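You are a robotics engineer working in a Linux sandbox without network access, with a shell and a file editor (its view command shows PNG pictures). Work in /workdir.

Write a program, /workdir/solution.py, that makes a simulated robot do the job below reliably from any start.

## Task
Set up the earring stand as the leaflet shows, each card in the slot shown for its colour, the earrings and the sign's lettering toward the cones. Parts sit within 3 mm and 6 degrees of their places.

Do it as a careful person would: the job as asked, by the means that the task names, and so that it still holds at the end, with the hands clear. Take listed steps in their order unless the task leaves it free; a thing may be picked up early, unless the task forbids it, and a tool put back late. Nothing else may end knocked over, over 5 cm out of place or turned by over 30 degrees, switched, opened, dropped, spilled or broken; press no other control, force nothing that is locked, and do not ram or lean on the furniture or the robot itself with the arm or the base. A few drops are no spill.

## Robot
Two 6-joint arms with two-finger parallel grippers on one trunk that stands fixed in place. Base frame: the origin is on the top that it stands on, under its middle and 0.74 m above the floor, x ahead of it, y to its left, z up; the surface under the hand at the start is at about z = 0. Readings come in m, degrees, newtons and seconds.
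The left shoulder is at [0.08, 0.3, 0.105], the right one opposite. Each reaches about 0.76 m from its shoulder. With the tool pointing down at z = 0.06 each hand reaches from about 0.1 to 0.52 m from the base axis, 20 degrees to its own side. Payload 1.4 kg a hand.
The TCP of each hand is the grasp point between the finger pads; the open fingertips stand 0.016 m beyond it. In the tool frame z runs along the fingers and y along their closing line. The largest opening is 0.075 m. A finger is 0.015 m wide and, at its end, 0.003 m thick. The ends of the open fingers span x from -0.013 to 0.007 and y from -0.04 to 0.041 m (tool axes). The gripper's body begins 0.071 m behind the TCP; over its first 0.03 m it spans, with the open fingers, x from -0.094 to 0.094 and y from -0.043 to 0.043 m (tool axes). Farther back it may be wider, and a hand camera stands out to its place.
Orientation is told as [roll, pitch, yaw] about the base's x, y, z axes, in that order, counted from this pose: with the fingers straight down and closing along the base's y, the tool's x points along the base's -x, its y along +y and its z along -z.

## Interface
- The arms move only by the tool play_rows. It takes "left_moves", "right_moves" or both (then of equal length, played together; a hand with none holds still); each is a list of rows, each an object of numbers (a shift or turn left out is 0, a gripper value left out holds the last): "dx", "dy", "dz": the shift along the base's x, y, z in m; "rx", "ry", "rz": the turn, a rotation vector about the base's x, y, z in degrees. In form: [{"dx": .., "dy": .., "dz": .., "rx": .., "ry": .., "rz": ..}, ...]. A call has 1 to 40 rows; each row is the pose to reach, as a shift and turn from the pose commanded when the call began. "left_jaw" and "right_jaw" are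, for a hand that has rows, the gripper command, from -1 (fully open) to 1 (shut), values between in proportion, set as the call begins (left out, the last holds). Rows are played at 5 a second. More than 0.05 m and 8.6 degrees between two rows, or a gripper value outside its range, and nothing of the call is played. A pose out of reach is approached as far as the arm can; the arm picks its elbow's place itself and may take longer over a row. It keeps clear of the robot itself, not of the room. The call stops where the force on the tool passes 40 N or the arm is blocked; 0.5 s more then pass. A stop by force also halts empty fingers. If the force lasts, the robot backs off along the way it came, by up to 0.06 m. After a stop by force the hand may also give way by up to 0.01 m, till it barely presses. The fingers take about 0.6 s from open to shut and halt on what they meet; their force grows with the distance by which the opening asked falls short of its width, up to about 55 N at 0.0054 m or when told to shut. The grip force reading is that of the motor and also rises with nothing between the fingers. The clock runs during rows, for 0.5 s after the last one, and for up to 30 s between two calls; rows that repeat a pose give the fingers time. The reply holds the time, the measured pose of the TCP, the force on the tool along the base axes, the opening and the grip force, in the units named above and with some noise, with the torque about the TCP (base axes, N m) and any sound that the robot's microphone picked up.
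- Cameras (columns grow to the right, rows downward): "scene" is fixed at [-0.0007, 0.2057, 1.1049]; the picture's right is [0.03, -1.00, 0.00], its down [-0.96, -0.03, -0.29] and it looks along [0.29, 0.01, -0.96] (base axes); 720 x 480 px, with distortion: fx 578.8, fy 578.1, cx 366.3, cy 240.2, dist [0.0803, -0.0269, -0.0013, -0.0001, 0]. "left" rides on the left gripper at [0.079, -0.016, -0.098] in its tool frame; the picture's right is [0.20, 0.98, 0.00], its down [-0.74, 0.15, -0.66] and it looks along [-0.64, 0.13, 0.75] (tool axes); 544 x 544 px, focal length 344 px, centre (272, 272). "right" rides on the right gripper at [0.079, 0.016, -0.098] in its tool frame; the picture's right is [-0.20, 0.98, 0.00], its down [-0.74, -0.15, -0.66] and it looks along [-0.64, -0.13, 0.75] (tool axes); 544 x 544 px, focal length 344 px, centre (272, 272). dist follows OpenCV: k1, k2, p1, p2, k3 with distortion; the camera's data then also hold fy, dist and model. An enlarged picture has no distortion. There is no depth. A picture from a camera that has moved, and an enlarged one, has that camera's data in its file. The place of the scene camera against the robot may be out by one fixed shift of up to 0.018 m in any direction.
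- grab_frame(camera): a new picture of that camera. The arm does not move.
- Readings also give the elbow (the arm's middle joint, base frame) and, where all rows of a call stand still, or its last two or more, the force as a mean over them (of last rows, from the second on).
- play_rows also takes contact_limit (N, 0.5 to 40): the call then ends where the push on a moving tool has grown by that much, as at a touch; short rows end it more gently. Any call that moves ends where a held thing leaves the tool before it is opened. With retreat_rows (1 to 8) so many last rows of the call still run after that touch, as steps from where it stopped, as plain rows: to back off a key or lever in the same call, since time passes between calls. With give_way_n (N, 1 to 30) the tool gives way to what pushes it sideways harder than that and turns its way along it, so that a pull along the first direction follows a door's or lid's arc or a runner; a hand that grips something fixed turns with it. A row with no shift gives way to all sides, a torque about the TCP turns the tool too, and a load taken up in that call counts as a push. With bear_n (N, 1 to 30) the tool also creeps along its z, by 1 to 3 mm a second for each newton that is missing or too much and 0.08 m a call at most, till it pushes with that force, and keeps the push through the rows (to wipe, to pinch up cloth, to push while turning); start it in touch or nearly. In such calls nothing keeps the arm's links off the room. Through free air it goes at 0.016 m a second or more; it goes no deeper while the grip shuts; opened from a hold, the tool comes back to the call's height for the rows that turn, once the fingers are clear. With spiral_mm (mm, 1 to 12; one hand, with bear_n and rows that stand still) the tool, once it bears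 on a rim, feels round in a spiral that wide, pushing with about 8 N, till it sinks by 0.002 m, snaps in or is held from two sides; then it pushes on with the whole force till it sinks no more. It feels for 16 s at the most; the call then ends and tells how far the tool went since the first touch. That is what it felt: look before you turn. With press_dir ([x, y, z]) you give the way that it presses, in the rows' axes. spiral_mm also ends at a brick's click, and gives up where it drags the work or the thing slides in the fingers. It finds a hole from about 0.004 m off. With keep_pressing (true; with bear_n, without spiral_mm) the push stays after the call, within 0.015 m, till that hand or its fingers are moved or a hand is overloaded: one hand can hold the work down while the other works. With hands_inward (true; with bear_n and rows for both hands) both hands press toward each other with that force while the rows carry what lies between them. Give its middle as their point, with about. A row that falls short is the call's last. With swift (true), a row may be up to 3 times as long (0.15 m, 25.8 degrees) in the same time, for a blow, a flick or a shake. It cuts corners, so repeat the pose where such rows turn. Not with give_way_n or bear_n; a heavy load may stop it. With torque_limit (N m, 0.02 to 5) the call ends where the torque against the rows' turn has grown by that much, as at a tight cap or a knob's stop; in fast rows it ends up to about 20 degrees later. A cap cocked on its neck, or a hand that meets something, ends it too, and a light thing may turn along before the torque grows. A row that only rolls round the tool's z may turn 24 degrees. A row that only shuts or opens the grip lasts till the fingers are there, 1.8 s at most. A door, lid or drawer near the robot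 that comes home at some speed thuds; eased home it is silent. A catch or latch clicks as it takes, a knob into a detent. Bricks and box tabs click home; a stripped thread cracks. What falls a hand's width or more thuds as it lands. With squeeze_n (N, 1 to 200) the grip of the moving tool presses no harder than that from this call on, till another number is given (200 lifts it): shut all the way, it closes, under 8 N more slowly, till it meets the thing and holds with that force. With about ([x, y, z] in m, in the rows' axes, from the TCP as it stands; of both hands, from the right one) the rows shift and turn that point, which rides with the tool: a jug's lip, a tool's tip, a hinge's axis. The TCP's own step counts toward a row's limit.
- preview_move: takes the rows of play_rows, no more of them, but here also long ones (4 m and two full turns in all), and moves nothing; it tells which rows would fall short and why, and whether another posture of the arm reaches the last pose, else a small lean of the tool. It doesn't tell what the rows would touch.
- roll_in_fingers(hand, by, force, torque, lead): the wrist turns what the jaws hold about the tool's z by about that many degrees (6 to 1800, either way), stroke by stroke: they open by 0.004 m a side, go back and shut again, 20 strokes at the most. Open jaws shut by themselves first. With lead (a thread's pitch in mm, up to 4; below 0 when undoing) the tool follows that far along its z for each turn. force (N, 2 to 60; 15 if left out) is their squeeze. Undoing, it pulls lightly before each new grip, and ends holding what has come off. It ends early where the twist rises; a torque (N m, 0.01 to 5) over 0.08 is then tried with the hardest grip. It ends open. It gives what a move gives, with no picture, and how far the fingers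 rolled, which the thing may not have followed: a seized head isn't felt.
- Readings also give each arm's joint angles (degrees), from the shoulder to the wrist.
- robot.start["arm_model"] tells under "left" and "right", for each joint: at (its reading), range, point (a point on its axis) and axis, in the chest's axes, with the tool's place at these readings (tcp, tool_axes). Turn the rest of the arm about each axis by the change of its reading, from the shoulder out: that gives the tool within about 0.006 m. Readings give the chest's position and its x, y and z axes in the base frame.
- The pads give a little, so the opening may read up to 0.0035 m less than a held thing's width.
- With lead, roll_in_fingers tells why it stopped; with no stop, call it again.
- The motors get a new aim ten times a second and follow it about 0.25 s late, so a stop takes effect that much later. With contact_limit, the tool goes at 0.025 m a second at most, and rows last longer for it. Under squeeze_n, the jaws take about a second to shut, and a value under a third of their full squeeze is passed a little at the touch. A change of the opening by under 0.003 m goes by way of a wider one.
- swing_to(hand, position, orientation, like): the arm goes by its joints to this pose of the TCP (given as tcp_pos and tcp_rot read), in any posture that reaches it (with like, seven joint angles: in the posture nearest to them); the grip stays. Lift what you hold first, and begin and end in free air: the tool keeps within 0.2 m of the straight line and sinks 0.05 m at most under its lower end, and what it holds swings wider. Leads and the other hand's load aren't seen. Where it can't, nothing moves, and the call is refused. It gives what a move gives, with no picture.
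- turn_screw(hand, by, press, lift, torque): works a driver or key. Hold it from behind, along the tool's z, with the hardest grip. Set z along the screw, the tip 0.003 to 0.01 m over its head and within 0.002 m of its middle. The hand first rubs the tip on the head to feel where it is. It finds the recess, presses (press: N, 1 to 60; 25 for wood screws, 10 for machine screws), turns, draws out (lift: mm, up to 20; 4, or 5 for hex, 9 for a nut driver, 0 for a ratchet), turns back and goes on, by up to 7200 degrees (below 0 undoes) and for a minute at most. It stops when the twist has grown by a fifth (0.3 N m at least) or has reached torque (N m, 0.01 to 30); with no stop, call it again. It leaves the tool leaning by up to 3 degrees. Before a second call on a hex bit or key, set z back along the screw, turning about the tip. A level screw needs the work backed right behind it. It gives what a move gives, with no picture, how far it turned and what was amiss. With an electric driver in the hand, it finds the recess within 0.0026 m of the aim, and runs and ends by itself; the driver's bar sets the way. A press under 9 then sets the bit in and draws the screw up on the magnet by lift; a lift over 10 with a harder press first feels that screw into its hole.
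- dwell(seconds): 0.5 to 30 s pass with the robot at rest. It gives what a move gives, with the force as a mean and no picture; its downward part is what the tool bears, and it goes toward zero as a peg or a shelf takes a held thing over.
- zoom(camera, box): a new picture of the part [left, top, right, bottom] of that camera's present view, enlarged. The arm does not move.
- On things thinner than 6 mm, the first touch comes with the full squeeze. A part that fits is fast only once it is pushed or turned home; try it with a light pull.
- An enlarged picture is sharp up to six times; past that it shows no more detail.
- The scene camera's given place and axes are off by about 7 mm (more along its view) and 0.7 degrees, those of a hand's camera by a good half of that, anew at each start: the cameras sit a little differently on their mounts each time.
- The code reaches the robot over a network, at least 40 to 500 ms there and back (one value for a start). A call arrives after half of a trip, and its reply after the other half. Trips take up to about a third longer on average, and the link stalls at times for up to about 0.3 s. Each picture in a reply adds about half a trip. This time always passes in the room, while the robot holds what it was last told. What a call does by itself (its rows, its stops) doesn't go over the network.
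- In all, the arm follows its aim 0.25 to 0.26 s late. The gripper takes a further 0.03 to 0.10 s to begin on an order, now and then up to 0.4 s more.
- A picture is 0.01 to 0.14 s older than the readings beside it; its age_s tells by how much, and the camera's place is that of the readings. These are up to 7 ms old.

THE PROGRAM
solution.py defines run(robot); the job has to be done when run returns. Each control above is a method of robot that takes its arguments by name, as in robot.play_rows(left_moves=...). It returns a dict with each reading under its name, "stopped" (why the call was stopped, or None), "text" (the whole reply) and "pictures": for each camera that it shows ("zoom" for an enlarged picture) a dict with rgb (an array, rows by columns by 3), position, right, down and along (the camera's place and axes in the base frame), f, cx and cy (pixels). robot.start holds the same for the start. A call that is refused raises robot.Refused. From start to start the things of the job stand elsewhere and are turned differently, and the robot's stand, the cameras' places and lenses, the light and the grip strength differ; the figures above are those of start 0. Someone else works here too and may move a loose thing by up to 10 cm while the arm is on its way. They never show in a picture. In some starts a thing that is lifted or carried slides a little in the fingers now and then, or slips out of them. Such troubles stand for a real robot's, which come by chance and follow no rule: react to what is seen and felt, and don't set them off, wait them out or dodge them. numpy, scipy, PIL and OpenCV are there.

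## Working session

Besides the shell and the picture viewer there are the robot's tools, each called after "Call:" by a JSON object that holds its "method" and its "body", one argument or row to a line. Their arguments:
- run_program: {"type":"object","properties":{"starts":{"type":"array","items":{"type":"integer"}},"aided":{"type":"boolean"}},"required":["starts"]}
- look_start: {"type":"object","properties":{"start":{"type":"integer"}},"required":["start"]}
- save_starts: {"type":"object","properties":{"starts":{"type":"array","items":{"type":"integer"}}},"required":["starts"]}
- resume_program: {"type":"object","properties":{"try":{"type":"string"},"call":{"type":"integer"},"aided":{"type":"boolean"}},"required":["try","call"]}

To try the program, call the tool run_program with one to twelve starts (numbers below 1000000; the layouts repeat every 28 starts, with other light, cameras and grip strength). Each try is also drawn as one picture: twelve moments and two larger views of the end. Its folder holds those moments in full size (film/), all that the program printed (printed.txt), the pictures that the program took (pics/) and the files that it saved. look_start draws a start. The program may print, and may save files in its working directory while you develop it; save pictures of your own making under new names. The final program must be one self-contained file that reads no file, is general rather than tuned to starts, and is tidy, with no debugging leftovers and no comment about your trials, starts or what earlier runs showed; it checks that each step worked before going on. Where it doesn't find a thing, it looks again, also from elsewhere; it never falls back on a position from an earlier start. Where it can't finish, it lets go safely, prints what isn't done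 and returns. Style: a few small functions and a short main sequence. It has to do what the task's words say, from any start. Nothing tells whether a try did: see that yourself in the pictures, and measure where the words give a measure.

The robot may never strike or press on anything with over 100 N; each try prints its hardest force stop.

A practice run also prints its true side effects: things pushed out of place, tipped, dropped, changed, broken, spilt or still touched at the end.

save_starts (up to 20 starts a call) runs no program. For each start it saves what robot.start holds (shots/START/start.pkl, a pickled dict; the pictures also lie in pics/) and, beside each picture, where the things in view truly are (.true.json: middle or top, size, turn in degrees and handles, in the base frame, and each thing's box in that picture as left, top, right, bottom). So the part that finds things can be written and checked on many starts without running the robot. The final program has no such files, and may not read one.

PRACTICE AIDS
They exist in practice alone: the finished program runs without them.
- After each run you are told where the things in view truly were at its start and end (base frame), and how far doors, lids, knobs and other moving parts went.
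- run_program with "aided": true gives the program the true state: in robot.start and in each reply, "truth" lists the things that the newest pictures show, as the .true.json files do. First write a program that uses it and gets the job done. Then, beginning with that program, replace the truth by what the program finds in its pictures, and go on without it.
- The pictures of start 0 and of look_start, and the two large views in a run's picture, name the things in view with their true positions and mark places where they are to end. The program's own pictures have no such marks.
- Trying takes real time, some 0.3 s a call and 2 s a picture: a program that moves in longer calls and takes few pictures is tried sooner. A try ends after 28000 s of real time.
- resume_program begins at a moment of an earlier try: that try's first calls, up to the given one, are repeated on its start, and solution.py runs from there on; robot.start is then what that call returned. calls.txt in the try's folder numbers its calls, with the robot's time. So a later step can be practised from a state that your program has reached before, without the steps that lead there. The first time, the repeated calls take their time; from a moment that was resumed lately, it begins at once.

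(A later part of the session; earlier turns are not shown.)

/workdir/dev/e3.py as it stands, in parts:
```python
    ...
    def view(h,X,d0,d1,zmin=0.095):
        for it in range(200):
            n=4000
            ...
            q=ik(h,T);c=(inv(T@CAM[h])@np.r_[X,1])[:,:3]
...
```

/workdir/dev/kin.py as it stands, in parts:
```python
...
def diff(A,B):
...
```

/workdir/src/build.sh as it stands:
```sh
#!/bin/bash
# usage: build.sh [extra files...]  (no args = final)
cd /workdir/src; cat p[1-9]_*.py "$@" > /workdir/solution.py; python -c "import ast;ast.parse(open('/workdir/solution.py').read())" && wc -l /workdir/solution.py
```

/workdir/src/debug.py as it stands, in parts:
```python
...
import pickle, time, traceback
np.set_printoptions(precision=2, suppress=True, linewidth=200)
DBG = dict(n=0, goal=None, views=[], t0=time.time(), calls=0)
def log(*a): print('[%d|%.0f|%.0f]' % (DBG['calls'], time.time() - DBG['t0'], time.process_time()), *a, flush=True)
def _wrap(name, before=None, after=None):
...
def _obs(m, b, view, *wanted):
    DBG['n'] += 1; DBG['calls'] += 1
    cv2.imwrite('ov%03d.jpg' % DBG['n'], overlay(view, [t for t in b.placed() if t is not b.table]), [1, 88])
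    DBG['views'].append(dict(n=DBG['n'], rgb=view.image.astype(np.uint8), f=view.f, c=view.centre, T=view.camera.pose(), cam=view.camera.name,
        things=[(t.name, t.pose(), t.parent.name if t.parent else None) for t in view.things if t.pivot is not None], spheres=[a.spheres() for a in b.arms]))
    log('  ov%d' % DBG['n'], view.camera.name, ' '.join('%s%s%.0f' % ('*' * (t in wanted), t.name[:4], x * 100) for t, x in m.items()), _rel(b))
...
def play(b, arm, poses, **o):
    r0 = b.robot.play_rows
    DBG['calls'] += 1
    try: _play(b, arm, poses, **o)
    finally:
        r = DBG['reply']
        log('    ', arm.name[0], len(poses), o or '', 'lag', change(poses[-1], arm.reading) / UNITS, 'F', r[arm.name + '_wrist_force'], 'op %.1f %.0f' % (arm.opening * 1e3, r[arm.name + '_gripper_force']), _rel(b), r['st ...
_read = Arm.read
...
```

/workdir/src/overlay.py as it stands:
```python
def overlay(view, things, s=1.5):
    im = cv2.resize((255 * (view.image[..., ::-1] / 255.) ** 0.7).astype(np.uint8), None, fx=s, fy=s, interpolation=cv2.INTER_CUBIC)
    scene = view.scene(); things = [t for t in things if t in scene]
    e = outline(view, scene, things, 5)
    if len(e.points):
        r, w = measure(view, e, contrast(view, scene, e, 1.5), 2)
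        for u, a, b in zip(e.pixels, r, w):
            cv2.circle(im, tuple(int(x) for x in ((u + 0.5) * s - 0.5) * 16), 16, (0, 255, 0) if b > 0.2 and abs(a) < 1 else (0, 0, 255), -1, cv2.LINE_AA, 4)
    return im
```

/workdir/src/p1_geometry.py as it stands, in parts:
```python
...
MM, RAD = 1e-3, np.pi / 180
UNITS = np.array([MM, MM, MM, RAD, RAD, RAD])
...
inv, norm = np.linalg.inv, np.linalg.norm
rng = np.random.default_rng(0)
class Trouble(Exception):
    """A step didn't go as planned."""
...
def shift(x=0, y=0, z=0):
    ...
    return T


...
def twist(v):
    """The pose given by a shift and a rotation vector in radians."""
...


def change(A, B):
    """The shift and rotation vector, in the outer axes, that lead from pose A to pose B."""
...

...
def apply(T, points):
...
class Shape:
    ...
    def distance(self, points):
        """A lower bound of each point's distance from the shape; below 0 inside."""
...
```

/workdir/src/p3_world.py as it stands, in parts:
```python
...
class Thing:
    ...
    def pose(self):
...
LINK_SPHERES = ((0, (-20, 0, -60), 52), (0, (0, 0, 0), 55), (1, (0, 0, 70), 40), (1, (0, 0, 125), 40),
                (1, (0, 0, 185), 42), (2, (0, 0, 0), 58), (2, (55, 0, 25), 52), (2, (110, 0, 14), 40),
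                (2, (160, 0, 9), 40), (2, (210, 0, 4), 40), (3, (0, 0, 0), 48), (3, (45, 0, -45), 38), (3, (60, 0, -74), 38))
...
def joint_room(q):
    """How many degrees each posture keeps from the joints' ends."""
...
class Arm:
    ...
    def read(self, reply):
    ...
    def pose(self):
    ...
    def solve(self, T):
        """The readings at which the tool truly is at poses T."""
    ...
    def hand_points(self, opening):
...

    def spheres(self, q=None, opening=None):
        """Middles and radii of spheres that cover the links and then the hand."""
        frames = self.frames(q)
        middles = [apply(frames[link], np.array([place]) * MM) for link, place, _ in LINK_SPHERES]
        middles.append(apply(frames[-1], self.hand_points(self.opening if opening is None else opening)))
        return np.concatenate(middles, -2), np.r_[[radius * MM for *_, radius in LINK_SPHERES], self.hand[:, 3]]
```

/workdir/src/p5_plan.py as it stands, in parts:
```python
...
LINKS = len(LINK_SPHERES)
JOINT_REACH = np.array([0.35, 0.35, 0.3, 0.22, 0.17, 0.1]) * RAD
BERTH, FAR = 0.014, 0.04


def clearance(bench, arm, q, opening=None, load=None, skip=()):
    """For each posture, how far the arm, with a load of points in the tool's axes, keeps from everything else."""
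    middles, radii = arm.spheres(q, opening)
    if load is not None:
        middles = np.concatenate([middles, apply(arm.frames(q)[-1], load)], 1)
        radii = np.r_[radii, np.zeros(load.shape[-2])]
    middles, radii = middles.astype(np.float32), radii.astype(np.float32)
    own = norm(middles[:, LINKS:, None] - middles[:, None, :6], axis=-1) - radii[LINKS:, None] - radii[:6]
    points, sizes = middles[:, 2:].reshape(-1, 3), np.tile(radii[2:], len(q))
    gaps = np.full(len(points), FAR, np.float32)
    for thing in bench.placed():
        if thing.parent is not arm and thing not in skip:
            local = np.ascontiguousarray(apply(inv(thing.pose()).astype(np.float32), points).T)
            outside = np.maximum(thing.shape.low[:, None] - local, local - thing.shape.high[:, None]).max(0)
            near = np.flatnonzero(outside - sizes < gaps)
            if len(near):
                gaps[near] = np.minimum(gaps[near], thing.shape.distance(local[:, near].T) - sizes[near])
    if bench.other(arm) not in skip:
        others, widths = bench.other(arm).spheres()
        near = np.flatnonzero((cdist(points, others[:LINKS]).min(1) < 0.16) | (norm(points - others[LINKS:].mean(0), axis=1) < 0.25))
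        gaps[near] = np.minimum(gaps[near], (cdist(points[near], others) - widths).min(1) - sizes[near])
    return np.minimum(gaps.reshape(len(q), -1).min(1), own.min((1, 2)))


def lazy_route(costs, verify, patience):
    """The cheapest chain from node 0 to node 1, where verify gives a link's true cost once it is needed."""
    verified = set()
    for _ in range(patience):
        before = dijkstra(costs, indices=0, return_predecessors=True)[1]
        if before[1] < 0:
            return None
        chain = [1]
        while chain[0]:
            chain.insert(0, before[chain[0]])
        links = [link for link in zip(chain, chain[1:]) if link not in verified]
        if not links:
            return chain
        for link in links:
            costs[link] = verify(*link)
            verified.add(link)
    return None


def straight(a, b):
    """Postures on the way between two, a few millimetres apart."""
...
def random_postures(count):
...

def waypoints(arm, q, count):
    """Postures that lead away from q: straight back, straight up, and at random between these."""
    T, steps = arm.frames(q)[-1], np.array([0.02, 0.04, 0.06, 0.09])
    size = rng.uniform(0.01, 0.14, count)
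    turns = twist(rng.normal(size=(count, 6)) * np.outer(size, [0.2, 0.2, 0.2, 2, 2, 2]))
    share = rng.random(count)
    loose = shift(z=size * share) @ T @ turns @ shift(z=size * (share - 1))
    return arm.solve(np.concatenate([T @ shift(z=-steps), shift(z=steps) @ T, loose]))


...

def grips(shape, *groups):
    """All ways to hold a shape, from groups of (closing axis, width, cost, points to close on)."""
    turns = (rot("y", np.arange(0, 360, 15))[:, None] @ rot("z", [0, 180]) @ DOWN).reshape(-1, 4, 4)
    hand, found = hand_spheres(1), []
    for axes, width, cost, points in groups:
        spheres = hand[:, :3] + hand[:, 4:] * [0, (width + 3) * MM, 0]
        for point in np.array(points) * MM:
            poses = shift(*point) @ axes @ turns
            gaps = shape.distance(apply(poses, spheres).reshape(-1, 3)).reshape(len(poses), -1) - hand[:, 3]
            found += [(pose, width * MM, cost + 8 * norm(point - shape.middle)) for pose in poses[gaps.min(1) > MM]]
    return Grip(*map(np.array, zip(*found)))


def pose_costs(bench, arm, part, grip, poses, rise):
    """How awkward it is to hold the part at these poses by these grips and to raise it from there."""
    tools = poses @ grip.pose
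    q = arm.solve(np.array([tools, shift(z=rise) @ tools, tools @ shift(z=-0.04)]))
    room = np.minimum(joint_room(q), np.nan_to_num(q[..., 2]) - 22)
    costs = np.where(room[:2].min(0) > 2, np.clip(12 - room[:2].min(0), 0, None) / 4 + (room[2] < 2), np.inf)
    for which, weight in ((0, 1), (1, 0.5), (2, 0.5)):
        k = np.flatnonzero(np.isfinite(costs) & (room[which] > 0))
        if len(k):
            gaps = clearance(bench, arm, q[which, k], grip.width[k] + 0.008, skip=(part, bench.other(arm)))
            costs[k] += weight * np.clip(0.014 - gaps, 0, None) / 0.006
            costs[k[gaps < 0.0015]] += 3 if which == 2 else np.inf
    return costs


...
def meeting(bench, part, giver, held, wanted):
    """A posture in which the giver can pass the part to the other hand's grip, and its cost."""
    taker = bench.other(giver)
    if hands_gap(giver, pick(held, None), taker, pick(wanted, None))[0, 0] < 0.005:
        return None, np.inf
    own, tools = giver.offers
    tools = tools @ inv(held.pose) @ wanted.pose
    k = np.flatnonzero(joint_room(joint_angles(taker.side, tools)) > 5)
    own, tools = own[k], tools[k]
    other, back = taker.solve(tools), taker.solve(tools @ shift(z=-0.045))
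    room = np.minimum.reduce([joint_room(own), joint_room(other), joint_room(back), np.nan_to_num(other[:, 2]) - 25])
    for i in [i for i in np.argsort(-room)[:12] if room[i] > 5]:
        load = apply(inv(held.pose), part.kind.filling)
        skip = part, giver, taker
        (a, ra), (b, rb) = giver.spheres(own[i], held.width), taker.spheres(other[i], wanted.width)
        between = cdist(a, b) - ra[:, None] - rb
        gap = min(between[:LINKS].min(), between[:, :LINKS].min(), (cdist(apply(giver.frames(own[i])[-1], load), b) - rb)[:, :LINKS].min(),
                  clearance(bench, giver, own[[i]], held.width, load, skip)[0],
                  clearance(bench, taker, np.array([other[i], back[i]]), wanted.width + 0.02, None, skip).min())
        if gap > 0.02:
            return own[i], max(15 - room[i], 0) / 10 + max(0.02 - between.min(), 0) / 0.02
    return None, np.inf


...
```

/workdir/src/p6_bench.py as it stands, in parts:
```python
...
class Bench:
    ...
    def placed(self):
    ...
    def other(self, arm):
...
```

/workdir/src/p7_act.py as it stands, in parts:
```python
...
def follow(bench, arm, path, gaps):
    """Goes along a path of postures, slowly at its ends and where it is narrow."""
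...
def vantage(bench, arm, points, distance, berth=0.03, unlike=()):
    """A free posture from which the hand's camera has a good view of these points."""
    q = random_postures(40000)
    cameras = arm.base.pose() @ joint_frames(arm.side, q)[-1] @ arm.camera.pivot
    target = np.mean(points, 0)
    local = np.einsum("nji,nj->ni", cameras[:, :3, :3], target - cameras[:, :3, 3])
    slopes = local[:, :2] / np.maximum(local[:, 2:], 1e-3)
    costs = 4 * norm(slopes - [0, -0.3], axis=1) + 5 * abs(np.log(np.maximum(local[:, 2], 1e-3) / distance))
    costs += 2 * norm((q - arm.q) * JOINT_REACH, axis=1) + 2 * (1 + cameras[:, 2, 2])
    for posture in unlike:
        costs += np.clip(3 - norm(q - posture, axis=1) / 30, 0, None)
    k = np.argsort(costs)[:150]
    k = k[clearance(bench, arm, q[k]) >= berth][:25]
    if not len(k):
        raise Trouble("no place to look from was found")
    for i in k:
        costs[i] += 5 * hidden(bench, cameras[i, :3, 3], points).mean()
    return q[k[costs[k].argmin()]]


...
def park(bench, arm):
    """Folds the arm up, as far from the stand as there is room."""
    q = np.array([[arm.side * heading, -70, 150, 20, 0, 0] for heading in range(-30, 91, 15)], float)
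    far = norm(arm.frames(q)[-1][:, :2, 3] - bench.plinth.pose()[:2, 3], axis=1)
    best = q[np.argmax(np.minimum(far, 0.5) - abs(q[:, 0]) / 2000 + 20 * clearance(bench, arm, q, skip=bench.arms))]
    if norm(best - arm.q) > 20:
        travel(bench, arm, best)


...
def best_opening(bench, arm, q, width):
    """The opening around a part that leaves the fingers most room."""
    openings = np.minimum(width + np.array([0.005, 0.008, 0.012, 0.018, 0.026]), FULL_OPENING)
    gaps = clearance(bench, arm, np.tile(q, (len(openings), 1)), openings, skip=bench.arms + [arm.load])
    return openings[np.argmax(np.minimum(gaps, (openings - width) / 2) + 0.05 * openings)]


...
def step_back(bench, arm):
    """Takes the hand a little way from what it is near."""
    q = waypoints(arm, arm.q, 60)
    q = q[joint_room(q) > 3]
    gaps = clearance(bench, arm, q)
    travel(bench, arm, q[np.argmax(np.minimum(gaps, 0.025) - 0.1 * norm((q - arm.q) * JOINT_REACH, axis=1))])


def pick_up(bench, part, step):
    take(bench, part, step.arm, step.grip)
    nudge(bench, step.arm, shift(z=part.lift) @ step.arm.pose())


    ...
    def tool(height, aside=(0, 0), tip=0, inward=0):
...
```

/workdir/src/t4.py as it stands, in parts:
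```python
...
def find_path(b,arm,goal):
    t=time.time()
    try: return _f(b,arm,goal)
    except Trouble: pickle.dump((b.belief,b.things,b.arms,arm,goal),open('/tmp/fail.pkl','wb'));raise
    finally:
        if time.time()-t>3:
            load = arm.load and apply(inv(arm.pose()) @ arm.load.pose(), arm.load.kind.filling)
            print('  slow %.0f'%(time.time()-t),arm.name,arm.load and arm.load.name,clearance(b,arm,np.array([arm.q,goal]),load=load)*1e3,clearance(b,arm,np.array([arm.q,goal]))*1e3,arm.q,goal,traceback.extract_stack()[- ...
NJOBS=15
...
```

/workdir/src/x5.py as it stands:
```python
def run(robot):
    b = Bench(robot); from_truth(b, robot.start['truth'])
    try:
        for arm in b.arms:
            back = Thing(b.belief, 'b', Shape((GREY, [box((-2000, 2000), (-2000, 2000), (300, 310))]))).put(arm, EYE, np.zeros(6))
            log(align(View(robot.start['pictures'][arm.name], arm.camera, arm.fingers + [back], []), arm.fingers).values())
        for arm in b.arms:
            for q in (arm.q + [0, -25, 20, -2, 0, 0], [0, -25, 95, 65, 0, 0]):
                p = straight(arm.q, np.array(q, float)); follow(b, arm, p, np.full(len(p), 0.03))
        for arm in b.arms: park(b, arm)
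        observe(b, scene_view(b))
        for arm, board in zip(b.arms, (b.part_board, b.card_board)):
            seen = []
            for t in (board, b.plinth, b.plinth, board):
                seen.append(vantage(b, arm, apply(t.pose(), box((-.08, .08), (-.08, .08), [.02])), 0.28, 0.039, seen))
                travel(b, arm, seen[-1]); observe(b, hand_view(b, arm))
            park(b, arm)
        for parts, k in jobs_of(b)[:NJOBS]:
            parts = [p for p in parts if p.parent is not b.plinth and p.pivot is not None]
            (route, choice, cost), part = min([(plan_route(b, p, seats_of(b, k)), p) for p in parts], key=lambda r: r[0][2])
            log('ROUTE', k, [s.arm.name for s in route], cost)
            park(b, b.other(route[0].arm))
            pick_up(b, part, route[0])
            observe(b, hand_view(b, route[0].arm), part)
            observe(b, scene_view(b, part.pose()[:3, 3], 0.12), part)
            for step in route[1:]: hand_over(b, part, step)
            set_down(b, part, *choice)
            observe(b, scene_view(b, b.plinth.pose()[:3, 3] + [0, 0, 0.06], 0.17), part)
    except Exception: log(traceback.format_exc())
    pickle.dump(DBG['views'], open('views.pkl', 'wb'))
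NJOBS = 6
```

```bash
cd /workdir/src; python - <<'EOF'
s=open('p5_plan.py').read()
a=s.index("def clearance(");b=s.index("def lazy_route(")
s=s[:a]+'''def gauge(bench, arm, load=None, skip=()):
    """A function that tells for postures how far the arm, with a load of points in the tool's axes, keeps from all else."""
    things = [(thing.shape, inv(thing.pose()).astype(np.float32)) for thing in bench.placed()
              if thing.parent is not arm and thing not in skip]
    others, widths = bench.other(arm).spheres()

    def clearance(q, opening=None):
        middles, radii = arm.spheres(q, opening, load)
        middles, radii = middles.astype(np.float32), radii.astype(np.float32)
        gaps = (norm(middles[:, LINKS:, None] - middles[:, None, :6:2], axis=-1) - radii[LINKS:, None] - radii[:6:2]).min((1, 2))
        points, sizes = middles[:, 2:].reshape(-1, 3), np.tile(radii[2:], len(q))
        rows, owners = np.ascontiguousarray(points.T), np.arange(len(points)) // (len(radii) - 2)
        gaps = np.minimum(gaps, FAR)
        for shape, back in things:
            near = np.flatnonzero(norm(apply(back, middles.mean(1)) - shape.middle, axis=1)[owners] < norm(shape.high - shape.middle) + 0.6)
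            local = back[:3, :3] @ (rows if len(near) == len(points) else rows[:, near]) + back[:3, 3:]
            outside = np.maximum(np.float32(shape.low[:, None]) - local, local - np.float32(shape.high[:, None])).max(0)
            k = outside - sizes[near] < gaps[owners[near]]
            if k.any():
                np.minimum.at(gaps, owners[near[k]], shape.distance(local[:, k].T) - sizes[near[k]])
        if bench.other(arm) not in skip:
            near = np.flatnonzero((cdist(points, others[:LINKS]).min(1) < 0.16) | (norm(points - others[LINKS:].mean(0), axis=1) < 0.25))
            np.minimum.at(gaps, owners[near], (cdist(points[near], others) - widths).min(1) - sizes[near])
        return gaps

    return clearance


'''+s[b:]
s=s.replace('''            near = np.flatnonzero(norm(apply(back, middles.mean(1)) - shape.middle, axis=1)[owners] < norm(shape.high - shape.middle) + 0.6)
            local = back[:3, :3] @ (rows if len(near) == len(points) else rows[:, near]) + back[:3, 3:]
            outside = np.maximum(np.float32(shape.low[:, None]) - local, local - np.float32(shape.high[:, None])).max(0)
            k = outside - sizes[near] < gaps[owners[near]]
            if k.any():
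                np.minimum.at(gaps, owners[near[k]], shape.distance(local[:, k].T) - sizes[near[k]])
''','''            local = back[:3, :3] @ rows + back[:3, 3:]
            outside = np.maximum(np.float32(shape.low[:, None]) - local, local - np.float32(shape.high[:, None])).max(0)
            near = np.flatnonzero((outside - sizes).reshape(len(q), -1) < gaps[:, None])
            if len(near):
                np.minimum.at(gaps, owners[near], shape.distance(local[:, near].T) - sizes[near])
''')
a=s.index("def waypoints(");b=s.index("def grips(")
s=s[:a]+'''def exits(clearance, arm, q, count=40):
    """Short ways from a posture out into the open, with their costs; they are made of straight moves of the tool."""
    gap = clearance(q[None])[0]
    ways = [(0, q[None], gap, min(gap - 0.001, 0.7 * gap, BERTH))]
    for stage in range(4):
        if stage and sum(way[2] > OPEN for way in ways) > 2:
            break
        for cost, path, gap, floor in sorted(ways, key=lambda way: way[0] - 30 * way[2])[:3]:
            T, moves = arm.frames(path[-1])[-1], rng.normal(size=(count, 6)) * rng.random((count, 1)) * [1, 1, 1, 3, 3, 3]
            share = rng.random(count)
            moves[:5], share[:5] = 0, np.linspace(0, 1, 5)
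            moves[:, :3] += np.outer(share, [0, 0, 1]) - np.outer(1 - share, T[:3, 2])
            moves /= norm(moves * [1, 1, 1, 0.1, 0.1, 0.1], axis=1, keepdims=True)
            steps = (moves[:, None] * REACHES[:, None]).reshape(-1, 6)
            lines = arm.solve(shift(*T[:3, 3]) @ twist(steps) @ shift(*-T[:3, 3]) @ T)
            gaps, k = np.full(len(lines), -1.0), joint_room(lines) > min(1, joint_room(q))
            gaps[k] = clearance(lines[k])
            for line, row in zip(lines.reshape(count, -1, 6), gaps.reshape(count, -1)):
                free = np.logical_and.accumulate(row >= np.maximum(floor, 0.5 * np.maximum.accumulate(row.clip(None, OPEN))))
                lengths = norm(np.diff(np.vstack([path[-1:], line[free]]), axis=0) * JOINT_REACH, axis=1)
                costs = cost + np.cumsum(lengths * hardship(row[free]))
                if free.any() and lengths.max() < 0.05:
                    end = np.argmin(costs - 30 * row[free].clip(None, OPEN + 0.001))
                    ways.append((costs[end], np.vstack([path, line[:end + 1]]), row[end], max(floor, 0.5 * min(row[end], OPEN))))
    return [way[:3] for way in sorted(ways, key=lambda way: way[0] - 30 * min(way[2], OPEN))[:25]]


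def hardship(gaps):
    return 0.06 / (np.maximum(gaps, 0) + 0.003)


def load_points(arm):
    return arm.load and apply(inv(arm.pose()) @ arm.load.pose(), arm.load.kind.filling)


def find_path(bench, arm, goal):
    """Postures from the present one to the goal that keep clear of everything, and their clearances."""
    clearance = gauge(bench, arm, load_points(arm))
    direct = straight(arm.q, goal)
    gaps = clearance(direct)
    if gaps[-1] < -0.001:
        raise Trouble("the goal is blocked")
    if gaps.min() > 0.025 or len(direct) < 14 and gaps.min() > gaps[[0, -1]].min() - 0.0007:
        return direct, gaps
    ways = [exits(clearance, arm, q) for q in (arm.q, goal)]
    doors = ways[0] + ways[1]

    def verify(i, j):
        if i == 0 or j == 1:
            return costs[i, j]
        way = straight(nodes[i], nodes[j])
        needed = np.minimum(0.8 * room[[i, j]] + 0.2 * cdist(way * JOINT_REACH, scaled[[i, j]]), BERTH).min(1)
        if len(way) > 12 and (clearance(way[2::5]) < needed[2::5]).any():
            return np.inf
        gaps = clearance(way)
        return np.inf if (gaps < needed).any() else norm(scaled[i] - scaled[j]) * hardship(gaps).mean() + 0.01

    for count in (50, 200):
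        blend = arm.q + rng.random((2 * count, 1)) * (goal - arm.q)
        blend += rng.random((2 * count, 1)) * (random_postures(2 * count) * [0, 1, 1, 1, 1, 1] + blend * [1, 0, 0, 0, 0, 0] - blend)
        raised = arm.solve(shift(z=np.linspace(0.03, 0.2, 8))[:, None] @ arm.frames(np.array([way[0][1][-1] for way in ways]))[-1])
        nodes = np.vstack([raised.reshape(-1, 6), blend, random_postures(count)])
        nodes = nodes[joint_room(nodes) > 1]
        nodes = np.vstack([arm.q, goal, *[door[1][-1] for door in doors], nodes[clearance(nodes) > OPEN]])
        scaled, room = nodes * JOINT_REACH, clearance(nodes)
        lengths = cdist(scaled, scaled)
        costs = lengths * (1.5 + lengths) + lengths.clip(0, 0.1) * (hardship(room) + hardship(room)[:, None]) + 0.01
        costs[:2], costs[:, :2] = np.inf, np.inf
        costs[0, 2:2 + len(ways[0])] = [door[0] + 0.001 for door in ways[0]]
        costs[2 + len(ways[0]):2 + len(doors), 1] = [door[0] + 0.001 for door in ways[1]]
        chain = lazy_route(costs, verify, 6 * count)
        if chain:
            path = np.vstack([doors[chain[1] - 2][1]] + [straight(nodes[i], nodes[j])[1:] for i, j in zip(chain[1:], chain[2:-1])]
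                             + [doors[chain[-2] - 2][1][-2::-1]])
            return path, clearance(path)
    raise Trouble("no free way was found")


'''+s[b:]
s=s.replace("BERTH, FAR = 0.014, 0.04","BERTH, OPEN, FAR = 0.014, 0.022, 0.04\nREACHES = np.cumsum(np.linspace(0.003, 0.009, 16))")
s=s.replace("gaps = clearance(bench, arm, q[which, k], grip.width[k] + 0.008, skip=(part, bench.other(arm)))","gaps = clearance(q[which, k], grip.width[k] + 0.008)")
s=s.replace("    for which, weight in ((0, 1), (1, 0.5), (2, 0.5)):","    clearance = gauge(bench, arm, skip=(part, bench.other(arm)))\n    for which, weight in ((0, 1), (1, 0.5), (2, 0.5)):")
s=s.replace("clearance(bench, giver, own[[i]], held.width, load, skip)[0]","gauge(bench, giver, load, skip)(own[[i]], held.width)[0]")
s=s.replace("clearance(bench, taker, np.array([other[i], back[i]]), wanted.width + 0.02, None, skip).min()","gauge(bench, taker, None, skip)(np.array([other[i], back[i]]), wanted.width + 0.02).min()")
open('p5_plan.py','w').write(s)
s=open('p3_world.py').read()
a=s.index("    def spheres(")
s=s[:a]+'''    def spheres(self, q=None, opening=None, load=None):
        """Middles and radii of spheres that cover the links, the hand and a load of points in the tool's axes."""
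        frames, load = self.frames(q), np.zeros((0, 3)) if load is None else load
        middles = [apply(frames[link], np.array([place]) * MM) for link, place, _ in LINK_SPHERES]
        middles += [apply(frames[-1], points) for points in (self.hand_points(self.opening if opening is None else opening), load)]
        return np.concatenate(middles, -2), np.r_[[radius * MM for *_, radius in LINK_SPHERES], self.hand[:, 3], np.zeros(len(load))]
'''
open('p3_world.py','w').write(s)
s=open('p7_act.py').read()
s=s.replace("clearance(bench, arm, q[k]) >= berth","gauge(bench, arm, load_points(arm))(q[k]) >= berth")
s=s.replace("20 * clearance(bench, arm, q, skip=bench.arms)","20 * gauge(bench, arm, skip=bench.arms)(q)")
s=s.replace("gaps = clearance(bench, arm, np.tile(q, (len(openings), 1)), openings, skip=bench.arms + [arm.load])","gaps = gauge(bench, arm, skip=bench.arms + [arm.load])(np.tile(q, (len(openings), 1)), openings)")
a=s.index("    q = waypoints(arm");b=s.index("def pick_up(")
s=s[:a]+'''    clearance = gauge(bench, arm)
    path = exits(clearance, arm, arm.q)[0][1]
    if len(path) > 1:
        follow(bench, arm, path, clearance(path))


'''+s[b:]
open('p7_act.py','w').write(s)
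s=open('t4.py').read()
s=s.replace("clearance(b,arm,np.array([arm.q,goal]),load=load)*1e3,clearance(b,arm,np.array([arm.q,goal]))*1e3","gauge(b,arm,load)(np.array([arm.q,goal]))*1e3")
open('t4.py','w').write(s)
EOF
export OMP_NUM_THREADS=1; (timeout 500 python t4.py 9 2>&1 | cut -c1-220 > /tmp/a.txt &) ; timeout 500 python t4.py 0 2>&1 | cut -c1-220; sleep 20; cat /tmp/a.txt
```

```text
1 0 0 dict_values([])
1 0 0 dict_values([])
4 250 17 ROUTE side ['left'] 1.4265536616787218
7 355 29 ROUTE side ['left'] 1.4265536616787218
  slow 11 left None [12.94 12.97] [ 19.39 -29.2  140.28  25.01 -16.38 -17.01] [30.6  34.38 67.88 48.8  37.69 50.09] take
21 460 41 ROUTE lower ['left'] 2.5533439927541997
  slow 21 left None [20.88  4.09] [-46.9  -15.68 130.91  27.14  28.91  33.31] [ 45.27  17.97 102.9   51.23  13.62  63.96] take
42 461 42 Traceback (most recent call last):
  File "<string>", line 24, in run
  File "/workdir/src/p7_act.py", line 197, in pick_up
    take(bench, part, step.arm, step.grip)
    ~~~~^^^^^^^^^^^^^^^^^^^^^^^^^^^^^^^^^^
  File "/workdir/src/t4.py", line 7, in take
    def take(b,p,a,g): R.width=g.width;_t(b,p,a,g)
                                       ~~^^^^^^^^^
  File "/workdir/src/p7_act.py", line 168, in take
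    travel(bench, arm, arm.solve(goal()), short=0.06)
    ~~~~~~^^^^^^^^^^^^^^^^^^^^^^^^^^^^^^^^^^^^^^^^^^^
  File "/workdir/src/p7_act.py", line 53, in travel
    path, gaps = find_path(bench, arm, goal)
                 ~~~~~~~~~^^^^^^^^^^^^^^^^^^
  File "/workdir/src/t4.py", line 11, in find_path
    try: return _f(b,arm,goal)
                ~~^^^^^^^^^^^^
  File "/workdir/src/p5_plan.py", line 141, in find_path
    raise Trouble("no free way was found")
Trouble: no free way was found

1 0 0 dict_values([])
1 0 0 dict_values([])
4 275 19 ROUTE side ['left'] 2.678900712578245
  slow 5 left None [40.    9.14] [ 45. -70. 150.  20.   0.   0.] [-10.04  27.86  83.08  70.36  14.86 100.39] take
10 384 32 ROUTE side ['left'] 1.4265536616787218
  slow 22 left None [22.39 12.99] [-63.27  28.5   70.21  71.87  11.54  60.85] [ 5.55 23.78 82.62 66.61 44.99 82.18] take
33 385 33 Traceback (most recent call last):
  File "<string>", line 24, in run
  File "/workdir/src/p7_act.py", line 197, in pick_up
    take(bench, part, step.arm, step.grip)
    ~~~~^^^^^^^^^^^^^^^^^^^^^^^^^^^^^^^^^^
  File "/workdir/src/t4.py", line 7, in take
    def take(b,p,a,g): R.width=g.width;_t(b,p,a,g)
                                       ~~^^^^^^^^^
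  File "/workdir/src/p7_act.py", line 168, in take
    travel(bench, arm, arm.solve(goal()), short=0.06)
    ~~~~~~^^^^^^^^^^^^^^^^^^^^^^^^^^^^^^^^^^^^^^^^^^^
  File "/workdir/src/p7_act.py", line 53, in travel
    path, gaps = find_path(bench, arm, goal)
                 ~~~~~~~~~^^^^^^^^^^^^^^^^^^
  File "/workdir/src/t4.py", line 11, in find_path
    try: return _f(b,arm,goal)
                ~~^^^^^^^^^^^^
  File "/workdir/src/p5_plan.py", line 141, in find_path
    raise Trouble("no free way was found")
Trouble: no free way was found
```

```bash
cd /workdir/src; python - <<'EOF'
s=open('p5_plan.py').read()
old=s[s.index("        if len(way) > 12 and (clearance(way[2::5])"):s.index("    for count in (50, 200):")]
new='''        for k in (slice(len(way) % 5, None, 5), slice(None))[len(way) < 12:]:
            gaps = clearance(way[k])
            if (gaps < needed[k]).any():
                away = norm(scaled - way[k][np.argmin(gaps - needed[k])] * JOINT_REACH, axis=1)
                costs[:] += 0.4 * np.exp((lengths - away - away[:, None]) / 0.012)
                return np.inf
        return lengths[i, j] * hardship(gaps).mean() + 0.01

'''
s=s.replace(old,new)
open('p5_plan.py','w').write(s)
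EOF
export OMP_NUM_THREADS=1; (timeout 500 python t4.py 9 2>&1 | cut -c1-220 > /tmp/a.txt &) ; timeout 500 python t4.py 0 2>&1 | cut -c1-220; sleep 20; cat /tmp/a.txt
```

```text
2 0 0 dict_values([])
2 0 0 dict_values([])
6 250 17 ROUTE side ['left'] 1.4265536616787218
8 347 29 ROUTE side ['left'] 1.4265536616787218
12 458 41 ROUTE lower ['left'] 2.5533439927541997
  slow 3 left None [20.88  4.09] [-46.9  -15.68 130.91  27.14  28.91  33.31] [ 45.27  17.97 102.9   51.23  13.62  63.96] take
17 577 54 ROUTE upper ['left'] 3.0819317225227505
20 683 67 ROUTE yellow ['right', 'left'] 15.750137929083325
27 870 87 ROUTE blue ['right'] 2.6941090059051964
30 967 99 ROUTE orange ['left'] 4.940870638675408
33 1091 111 ROUTE black ['right'] 5.194763068172566
36 1199 123 ROUTE red ['left'] 3.6139855146319215
39 1322 135 ROUTE white ['left'] 2.363570843676978
42 1411 146 ROUTE green ['right'] 3.0601600595446747
45 1511 158 ROUTE pink ['right'] 0.8067410793358658
47 1575 169 ROUTE sign ['left', 'right'] 8.517752873986078
  slow 4 right None [40.   12.96] [  0. -70. 150.  20.  -0.  -0.] [ 49.82 -20.45 131.91 -25.89  -9.55  64.03] take
59 1772 190 ROUTE cone ['right'] 9.65235515724571
64 1888 203 ROUTE cone ['left', 'right', 'left'] 19.599161077253505
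2 0 0 dict_values([])
2 0 0 dict_values([])
6 275 19 ROUTE side ['left'] 2.678900712578245
8 385 32 ROUTE side ['left'] 1.4265536616787218
11 481 44 ROUTE lower ['left'] 2.329111284041135
15 576 56 ROUTE upper ['left'] 2.5570175462209965
18 676 67 ROUTE yellow ['right'] 2.391674025480065
20 801 79 ROUTE blue ['right'] 2.69331423356029
22 875 90 ROUTE orange ['right'] 0.7047792241683166
24 954 101 ROUTE black ['right'] 3.4938820271527327
27 1037 112 ROUTE red ['right'] 2.277014684561447
29 1116 123 ROUTE white ['right'] 1.1766663138302835
31 1203 134 ROUTE green ['right'] 1.1747334161017182
33 1310 145 ROUTE pink ['right'] 0.8066367712075089
35 1394 156 ROUTE sign ['left'] 5.415178883181754
38 1520 169 ROUTE cone ['right'] 2.762353628604987
40 1659 182 ROUTE cone ['right'] 4.198366551529593
```

```bash
cd /workdir/src; df -h /workdir | tail -1; python - <<'EOF'
s=open('debug.py').read()
s=s.replace("def log(*a): print('[%d|%.0f|%.0f]' % (DBG['calls'], time.time() - DBG['t0'], time.process_time()), *a, flush=True)",
"LOG = open('log.txt', 'w')\ndef log(*a): print('[%d|%.0f|%.0f]' % (DBG['calls'], time.time() - DBG['t0'], time.process_time()), *a, flush=True, file=LOG)")
s=s.replace("rgb=view.image.astype(np.uint8)","png=cv2.imencode('.jpg', view.image.astype(np.uint8), [1, 96])[1]")
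s=s.replace("np.set_printoptions(precision=2,","np.set_printoptions(precision=1,")
s=s.replace("log('    ', arm.name[0], len(poses), o or '', 'lag', change(poses[-1], arm.reading) / UNITS, 'F'","log('    ', arm.name[0], len(poses), traceback.extract_stack()[-2].name, 'lag', change(poses[-1], arm.reading)[:3] / MM, 'F'")
open('debug.py','w').write(s)
s=open('x5.py').read()
s=s.replace("NJOBS = 6","NJOBS = 15")
s=s.replace("except Exception: log(traceback.format_exc())","except Exception as e: log(traceback.format_exc()); print(repr(e))")
open('x5.py','w').write(s)
EOF
for s in 21 2; do python -c "
import json;t=json.load(open('/workdir/shots/$s/pics/000_scene.true.json'))['things'];print(len(t))"; done; ./build.sh overlay.py truth.py debug.py x5.py
```

```text
/dev/vda        252G  1.8G   80G   3% /
16
16
1348 /workdir/solution.py
```

Call:
{"method": "run_program", "body": {
  "starts": [9,0,21,2],
  "aided": true
}}

```text
start 9: the program ran to its end; ended at 211 s after 81 calls; force stops 0; side effects: show side1 is still touched; picture: runs/010_start9/film.png
truly, at the start (base frame, m): slate plinth middle [0.294, 0.043, 0.018], turned -92.0 degrees; stepped side middle [0.447, 0.43, 0.112], turned 0.0 degrees; slotted rail middle [0.309, 0.355, 0.022], turned -90.0 degrees; ring cone middle [0.155, -0.084, 0.027], turned 11.0 degrees; stepped side middle [0.447, 0.286, 0.112], turned 0.0 degrees; slotted rail middle [0.192, 0.347, 0.019], turned 79.0 degrees; ring cone middle [0.461, -0.146, 0.036], turned 123.0 degrees; red display card middle [0.408, -0.288, 0.044], turned -90.0 degrees; white display card middle [0.328, -0.344, 0.044], turned -90.0 degrees; green display card middle [0.408, -0.176, 0.044], turned -90.0 degrees; pink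 display card middle [0.328, -0.232, 0.044], turned -90.0 degrees; yellow display card middle [0.328, -0.288, 0.044], turned -90.0 degrees; blue display card middle [0.408, -0.344, 0.044], turned -90.0 degrees; orange display card middle [0.328, -0.176, 0.044], turned -90.0 degrees; black display card middle [0.408, -0.232, 0.044], turned -90.0 degrees; earring sign middle [0.377, 0.355, 0.033], turned -90.0 degrees
truly, at the end (base frame, m): slate plinth middle [0.294, 0.043, 0.018], turned -92.0 degrees; stepped side middle [0.447, 0.43, 0.112], turned 0.0 degrees; slotted rail middle [0.309, 0.355, 0.022], turned -90.0 degrees; ring cone middle [0.155, -0.084, 0.027], turned 11.0 degrees; stepped side middle [0.307, -0.076, 0.13], turned -92.0 degrees; slotted rail middle [0.192, 0.347, 0.019], turned 79.0 degrees; ring cone middle [0.461, -0.146, 0.036], turned 123.0 degrees; red display card middle [0.408, -0.288, 0.044], turned -90.0 degrees; white display card middle [0.328, -0.344, 0.044], turned -90.0 degrees; green display card middle [0.408, -0.176, 0.044], turned -90.0 degrees; pink display card middle [0.328, -0.232, 0.044], turned -90.0 degrees; yellow display card middle [0.328, -0.288, 0.044], turned -90.0 degrees; blue display card middle [0.408, -0.344, 0.044], turned -90.0 degrees; orange display card middle [0.328, -0.176, 0.044], turned -90.0 degrees; black display card middle [0.408, -0.232, 0.044], turned -90.0 degrees; earring sign middle [0.377, 0.355, 0.033], turned -90.0 degrees
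Trouble("the side didn't go in")

start 0: the program ran to its end; ended at 216 s after 90 calls; force stops 0; side effects: show side1 is still touched; picture: runs/010_start0/film.png
truly, at the start (base frame, m): slate plinth middle [0.305, 0.239, 0.018], turned -94.0 degrees; stepped side middle [0.454, 0.626, 0.112], turned 0.0 degrees; slotted rail middle [0.116, 0.53, 0.013], turned -80.0 degrees; ring cone middle [0.363, -0.127, 0.036], turned -8.0 degrees; stepped side middle [0.455, 0.482, 0.112], turned 0.0 degrees; slotted rail middle [0.308, 0.551, 0.022], turned 110.0 degrees; ring cone middle [0.409, -0.238, 0.027], turned -119.0 degrees; red display card middle [0.408, -0.088, 0.044], turned -90.0 degrees; white display card middle [0.328, -0.144, 0.044], turned -90.0 degrees; green display card middle [0.408, 0.024, 0.044], turned -90.0 degrees; pink display card middle [0.328, -0.032, 0.044], turned -90.0 degrees; yellow display card middle [0.328, -0.088, 0.044], turned -90.0 degrees; blue display card middle [0.408, -0.144, 0.044], turned -90.0 degrees; orange display card middle [0.328, 0.024, 0.044], turned -90.0 degrees; black display card middle [0.408, -0.032, 0.044], turned -90.0 degrees; earring sign middle [0.385, 0.551, 0.033], turned -90.0 degrees
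truly, at the end (base frame, m): slate plinth middle [0.305, 0.239, 0.018], turned -94.0 degrees; stepped side middle [0.454, 0.626, 0.112], turned 0.0 degrees; slotted rail middle [0.116, 0.53, 0.013], turned -80.0 degrees; ring cone middle [0.363, -0.127, 0.036], turned -8.0 degrees; stepped side middle [0.335, 0.357, 0.126], turned -94.0 degrees; slotted rail middle [0.308, 0.551, 0.022], turned 110.0 degrees; ring cone middle [0.409, -0.238, 0.027], turned -119.0 degrees; red display card middle [0.408, -0.088, 0.044], turned -90.0 degrees; white display card middle [0.328, -0.144, 0.044], turned -90.0 degrees; green display card middle [0.408, 0.024, 0.044], turned -90.0 degrees; pink display card middle [0.328, -0.032, 0.044], turned -90.0 degrees; yellow display card middle [0.328, -0.088, 0.044], turned -90.0 degrees; blue display card middle [0.408, -0.144, 0.044], turned -90.0 degrees; orange display card middle [0.328, 0.024, 0.044], turned -90.0 degrees; black display card middle [0.408, -0.032, 0.044], turned -90.0 degrees; earring sign middle [0.385, 0.551, 0.033], turned -90.0 degrees
Trouble("the side didn't go in")

start 21: the program ran to its end; ended at 118 s after 37 calls; force stops 0; side effects: none; picture: runs/010_start21/film.png
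truly, at the start (base frame, m): slate plinth middle [0.247, 0.05, 0.018], turned 21.0 degrees; stepped side middle [0.447, 0.43, 0.112], turned 0.0 degrees; slotted rail middle [0.309, 0.355, 0.022], turned -90.0 degrees; ring cone middle [0.29, -0.205, 0.036], turned 134.0 degrees; stepped side middle [0.447, 0.286, 0.112], turned 0.0 degrees; slotted rail middle [0.211, 0.426, 0.022], turned -75.0 degrees; ring cone middle [0.273, -0.276, 0.036], turned -77.0 degrees; red display card middle [0.408, -0.288, 0.044], turned -90.0 degrees; white display card middle [0.328, -0.344, 0.044], turned -90.0 degrees; green display card middle [0.408, -0.176, 0.044], turned -90.0 degrees; pink display card middle [0.328, -0.232, 0.044], turned -90.0 degrees; yellow display card middle [0.328, -0.288, 0.044], turned -90.0 degrees; blue display card middle [0.408, -0.344, 0.044], turned -90.0 degrees; orange display card middle [0.328, -0.176, 0.044], turned -90.0 degrees; black display card middle [0.408, -0.232, 0.044], turned -90.0 degrees; earring sign middle [0.377, 0.355, 0.033], turned -90.0 degrees
truly, at the end (base frame, m): slate plinth middle [0.247, 0.05, 0.018], turned 21.0 degrees; stepped side middle [0.447, 0.43, 0.112], turned 0.0 degrees; slotted rail middle [0.309, 0.355, 0.022], turned -90.0 degrees; ring cone middle [0.29, -0.205, 0.036], turned 134.0 degrees; stepped side middle [0.447, 0.286, 0.112], turned 0.0 degrees; slotted rail middle [0.211, 0.426, 0.022], turned -75.0 degrees; ring cone middle [0.273, -0.276, 0.036], turned -77.0 degrees; red display card middle [0.408, -0.288, 0.044], turned -90.0 degrees; white display card middle [0.328, -0.344, 0.044], turned -90.0 degrees; green display card middle [0.408, -0.176, 0.044], turned -90.0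 degrees; pink display card middle [0.328, -0.232, 0.044], turned -90.0 degrees; yellow display card middle [0.328, -0.288, 0.044], turned -90.0 degrees; blue display card middle [0.408, -0.344, 0.044], turned -90.0 degrees; orange display card middle [0.328, -0.176, 0.044], turned -90.0 degrees; black display card middle [0.408, -0.232, 0.044], turned -90.0 degrees; earring sign middle [0.377, 0.355, 0.033], turned -90.0 degrees
Trouble("the hand didn't get to the side")

start 2: the program ran to its end; ended at 222 s after 99 calls; force stops 0; side effects: show side1 is still touched; picture: runs/010_start2/film.png
truly, at the start (base frame, m): slate plinth middle [0.282, 0.216, 0.018], turned 18.0 degrees; stepped side middle [0.452, 0.616, 0.112], turned -4.0 degrees; slotted rail middle [0.284, 0.581, 0.022], turned 84.0 degrees; ring cone middle [0.144, -0.158, 0.01], turned 54.0 degrees; stepped side middle [0.442, 0.472, 0.112], turned -4.0 degrees; slotted rail middle [0.242, 0.556, 0.022], turned -94.0 degrees; ring cone middle [0.134, -0.015, 0.027], turned 54.0 degrees; red display card middle [0.408, -0.088, 0.044], turned -90.0 degrees; white display card middle [0.328, -0.144, 0.044], turned -90.0 degrees; green display card middle [0.408, 0.024, 0.044], turned -90.0 degrees; pink display card middle [0.328, -0.032, 0.044], turned -90.0 degrees; yellow display card middle [0.328, -0.088, 0.044], turned -90.0 degrees; blue display card middle [0.408, -0.144, 0.044], turned -90.0 degrees; orange display card middle [0.328, 0.024, 0.044], turned -90.0 degrees; black display card middle [0.408, -0.032, 0.044], turned -90.0 degrees; earring sign middle [0.377, 0.546, 0.033], turned -94.0 degrees
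truly, at the end (base frame, m): slate plinth middle [0.282, 0.216, 0.018], turned 18.0 degrees; stepped side middle [0.452, 0.616, 0.112], turned -4.0 degrees; slotted rail middle [0.284, 0.581, 0.022], turned 84.0 degrees; ring cone middle [0.144, -0.158, 0.01], turned 54.0 degrees; stepped side middle [0.161, 0.199, 0.127], turned 18.0 degrees; slotted rail middle [0.242, 0.556, 0.022], turned -94.0 degrees; ring cone middle [0.134, -0.015, 0.027], turned 54.0 degrees; red display card middle [0.408, -0.088, 0.044], turned -90.0 degrees; white display card middle [0.328, -0.144, 0.044], turned -90.0 degrees; green display card middle [0.408, 0.024, 0.044], turned -90.0 degrees; pink display card middle [0.328, -0.032, 0.044], turned -90.0 degrees; yellow display card middle [0.328, -0.088, 0.044], turned -90.0 degrees; blue display card middle [0.408, -0.144, 0.044], turned -90.0 degrees; orange display card middle [0.328, 0.024, 0.044], turned -90.0 degrees; black display card middle [0.408, -0.032, 0.044], turned -90.0 degrees; earring sign middle [0.377, 0.546, 0.033], turned -94.0 degrees
Trouble("the side didn't go in")
```

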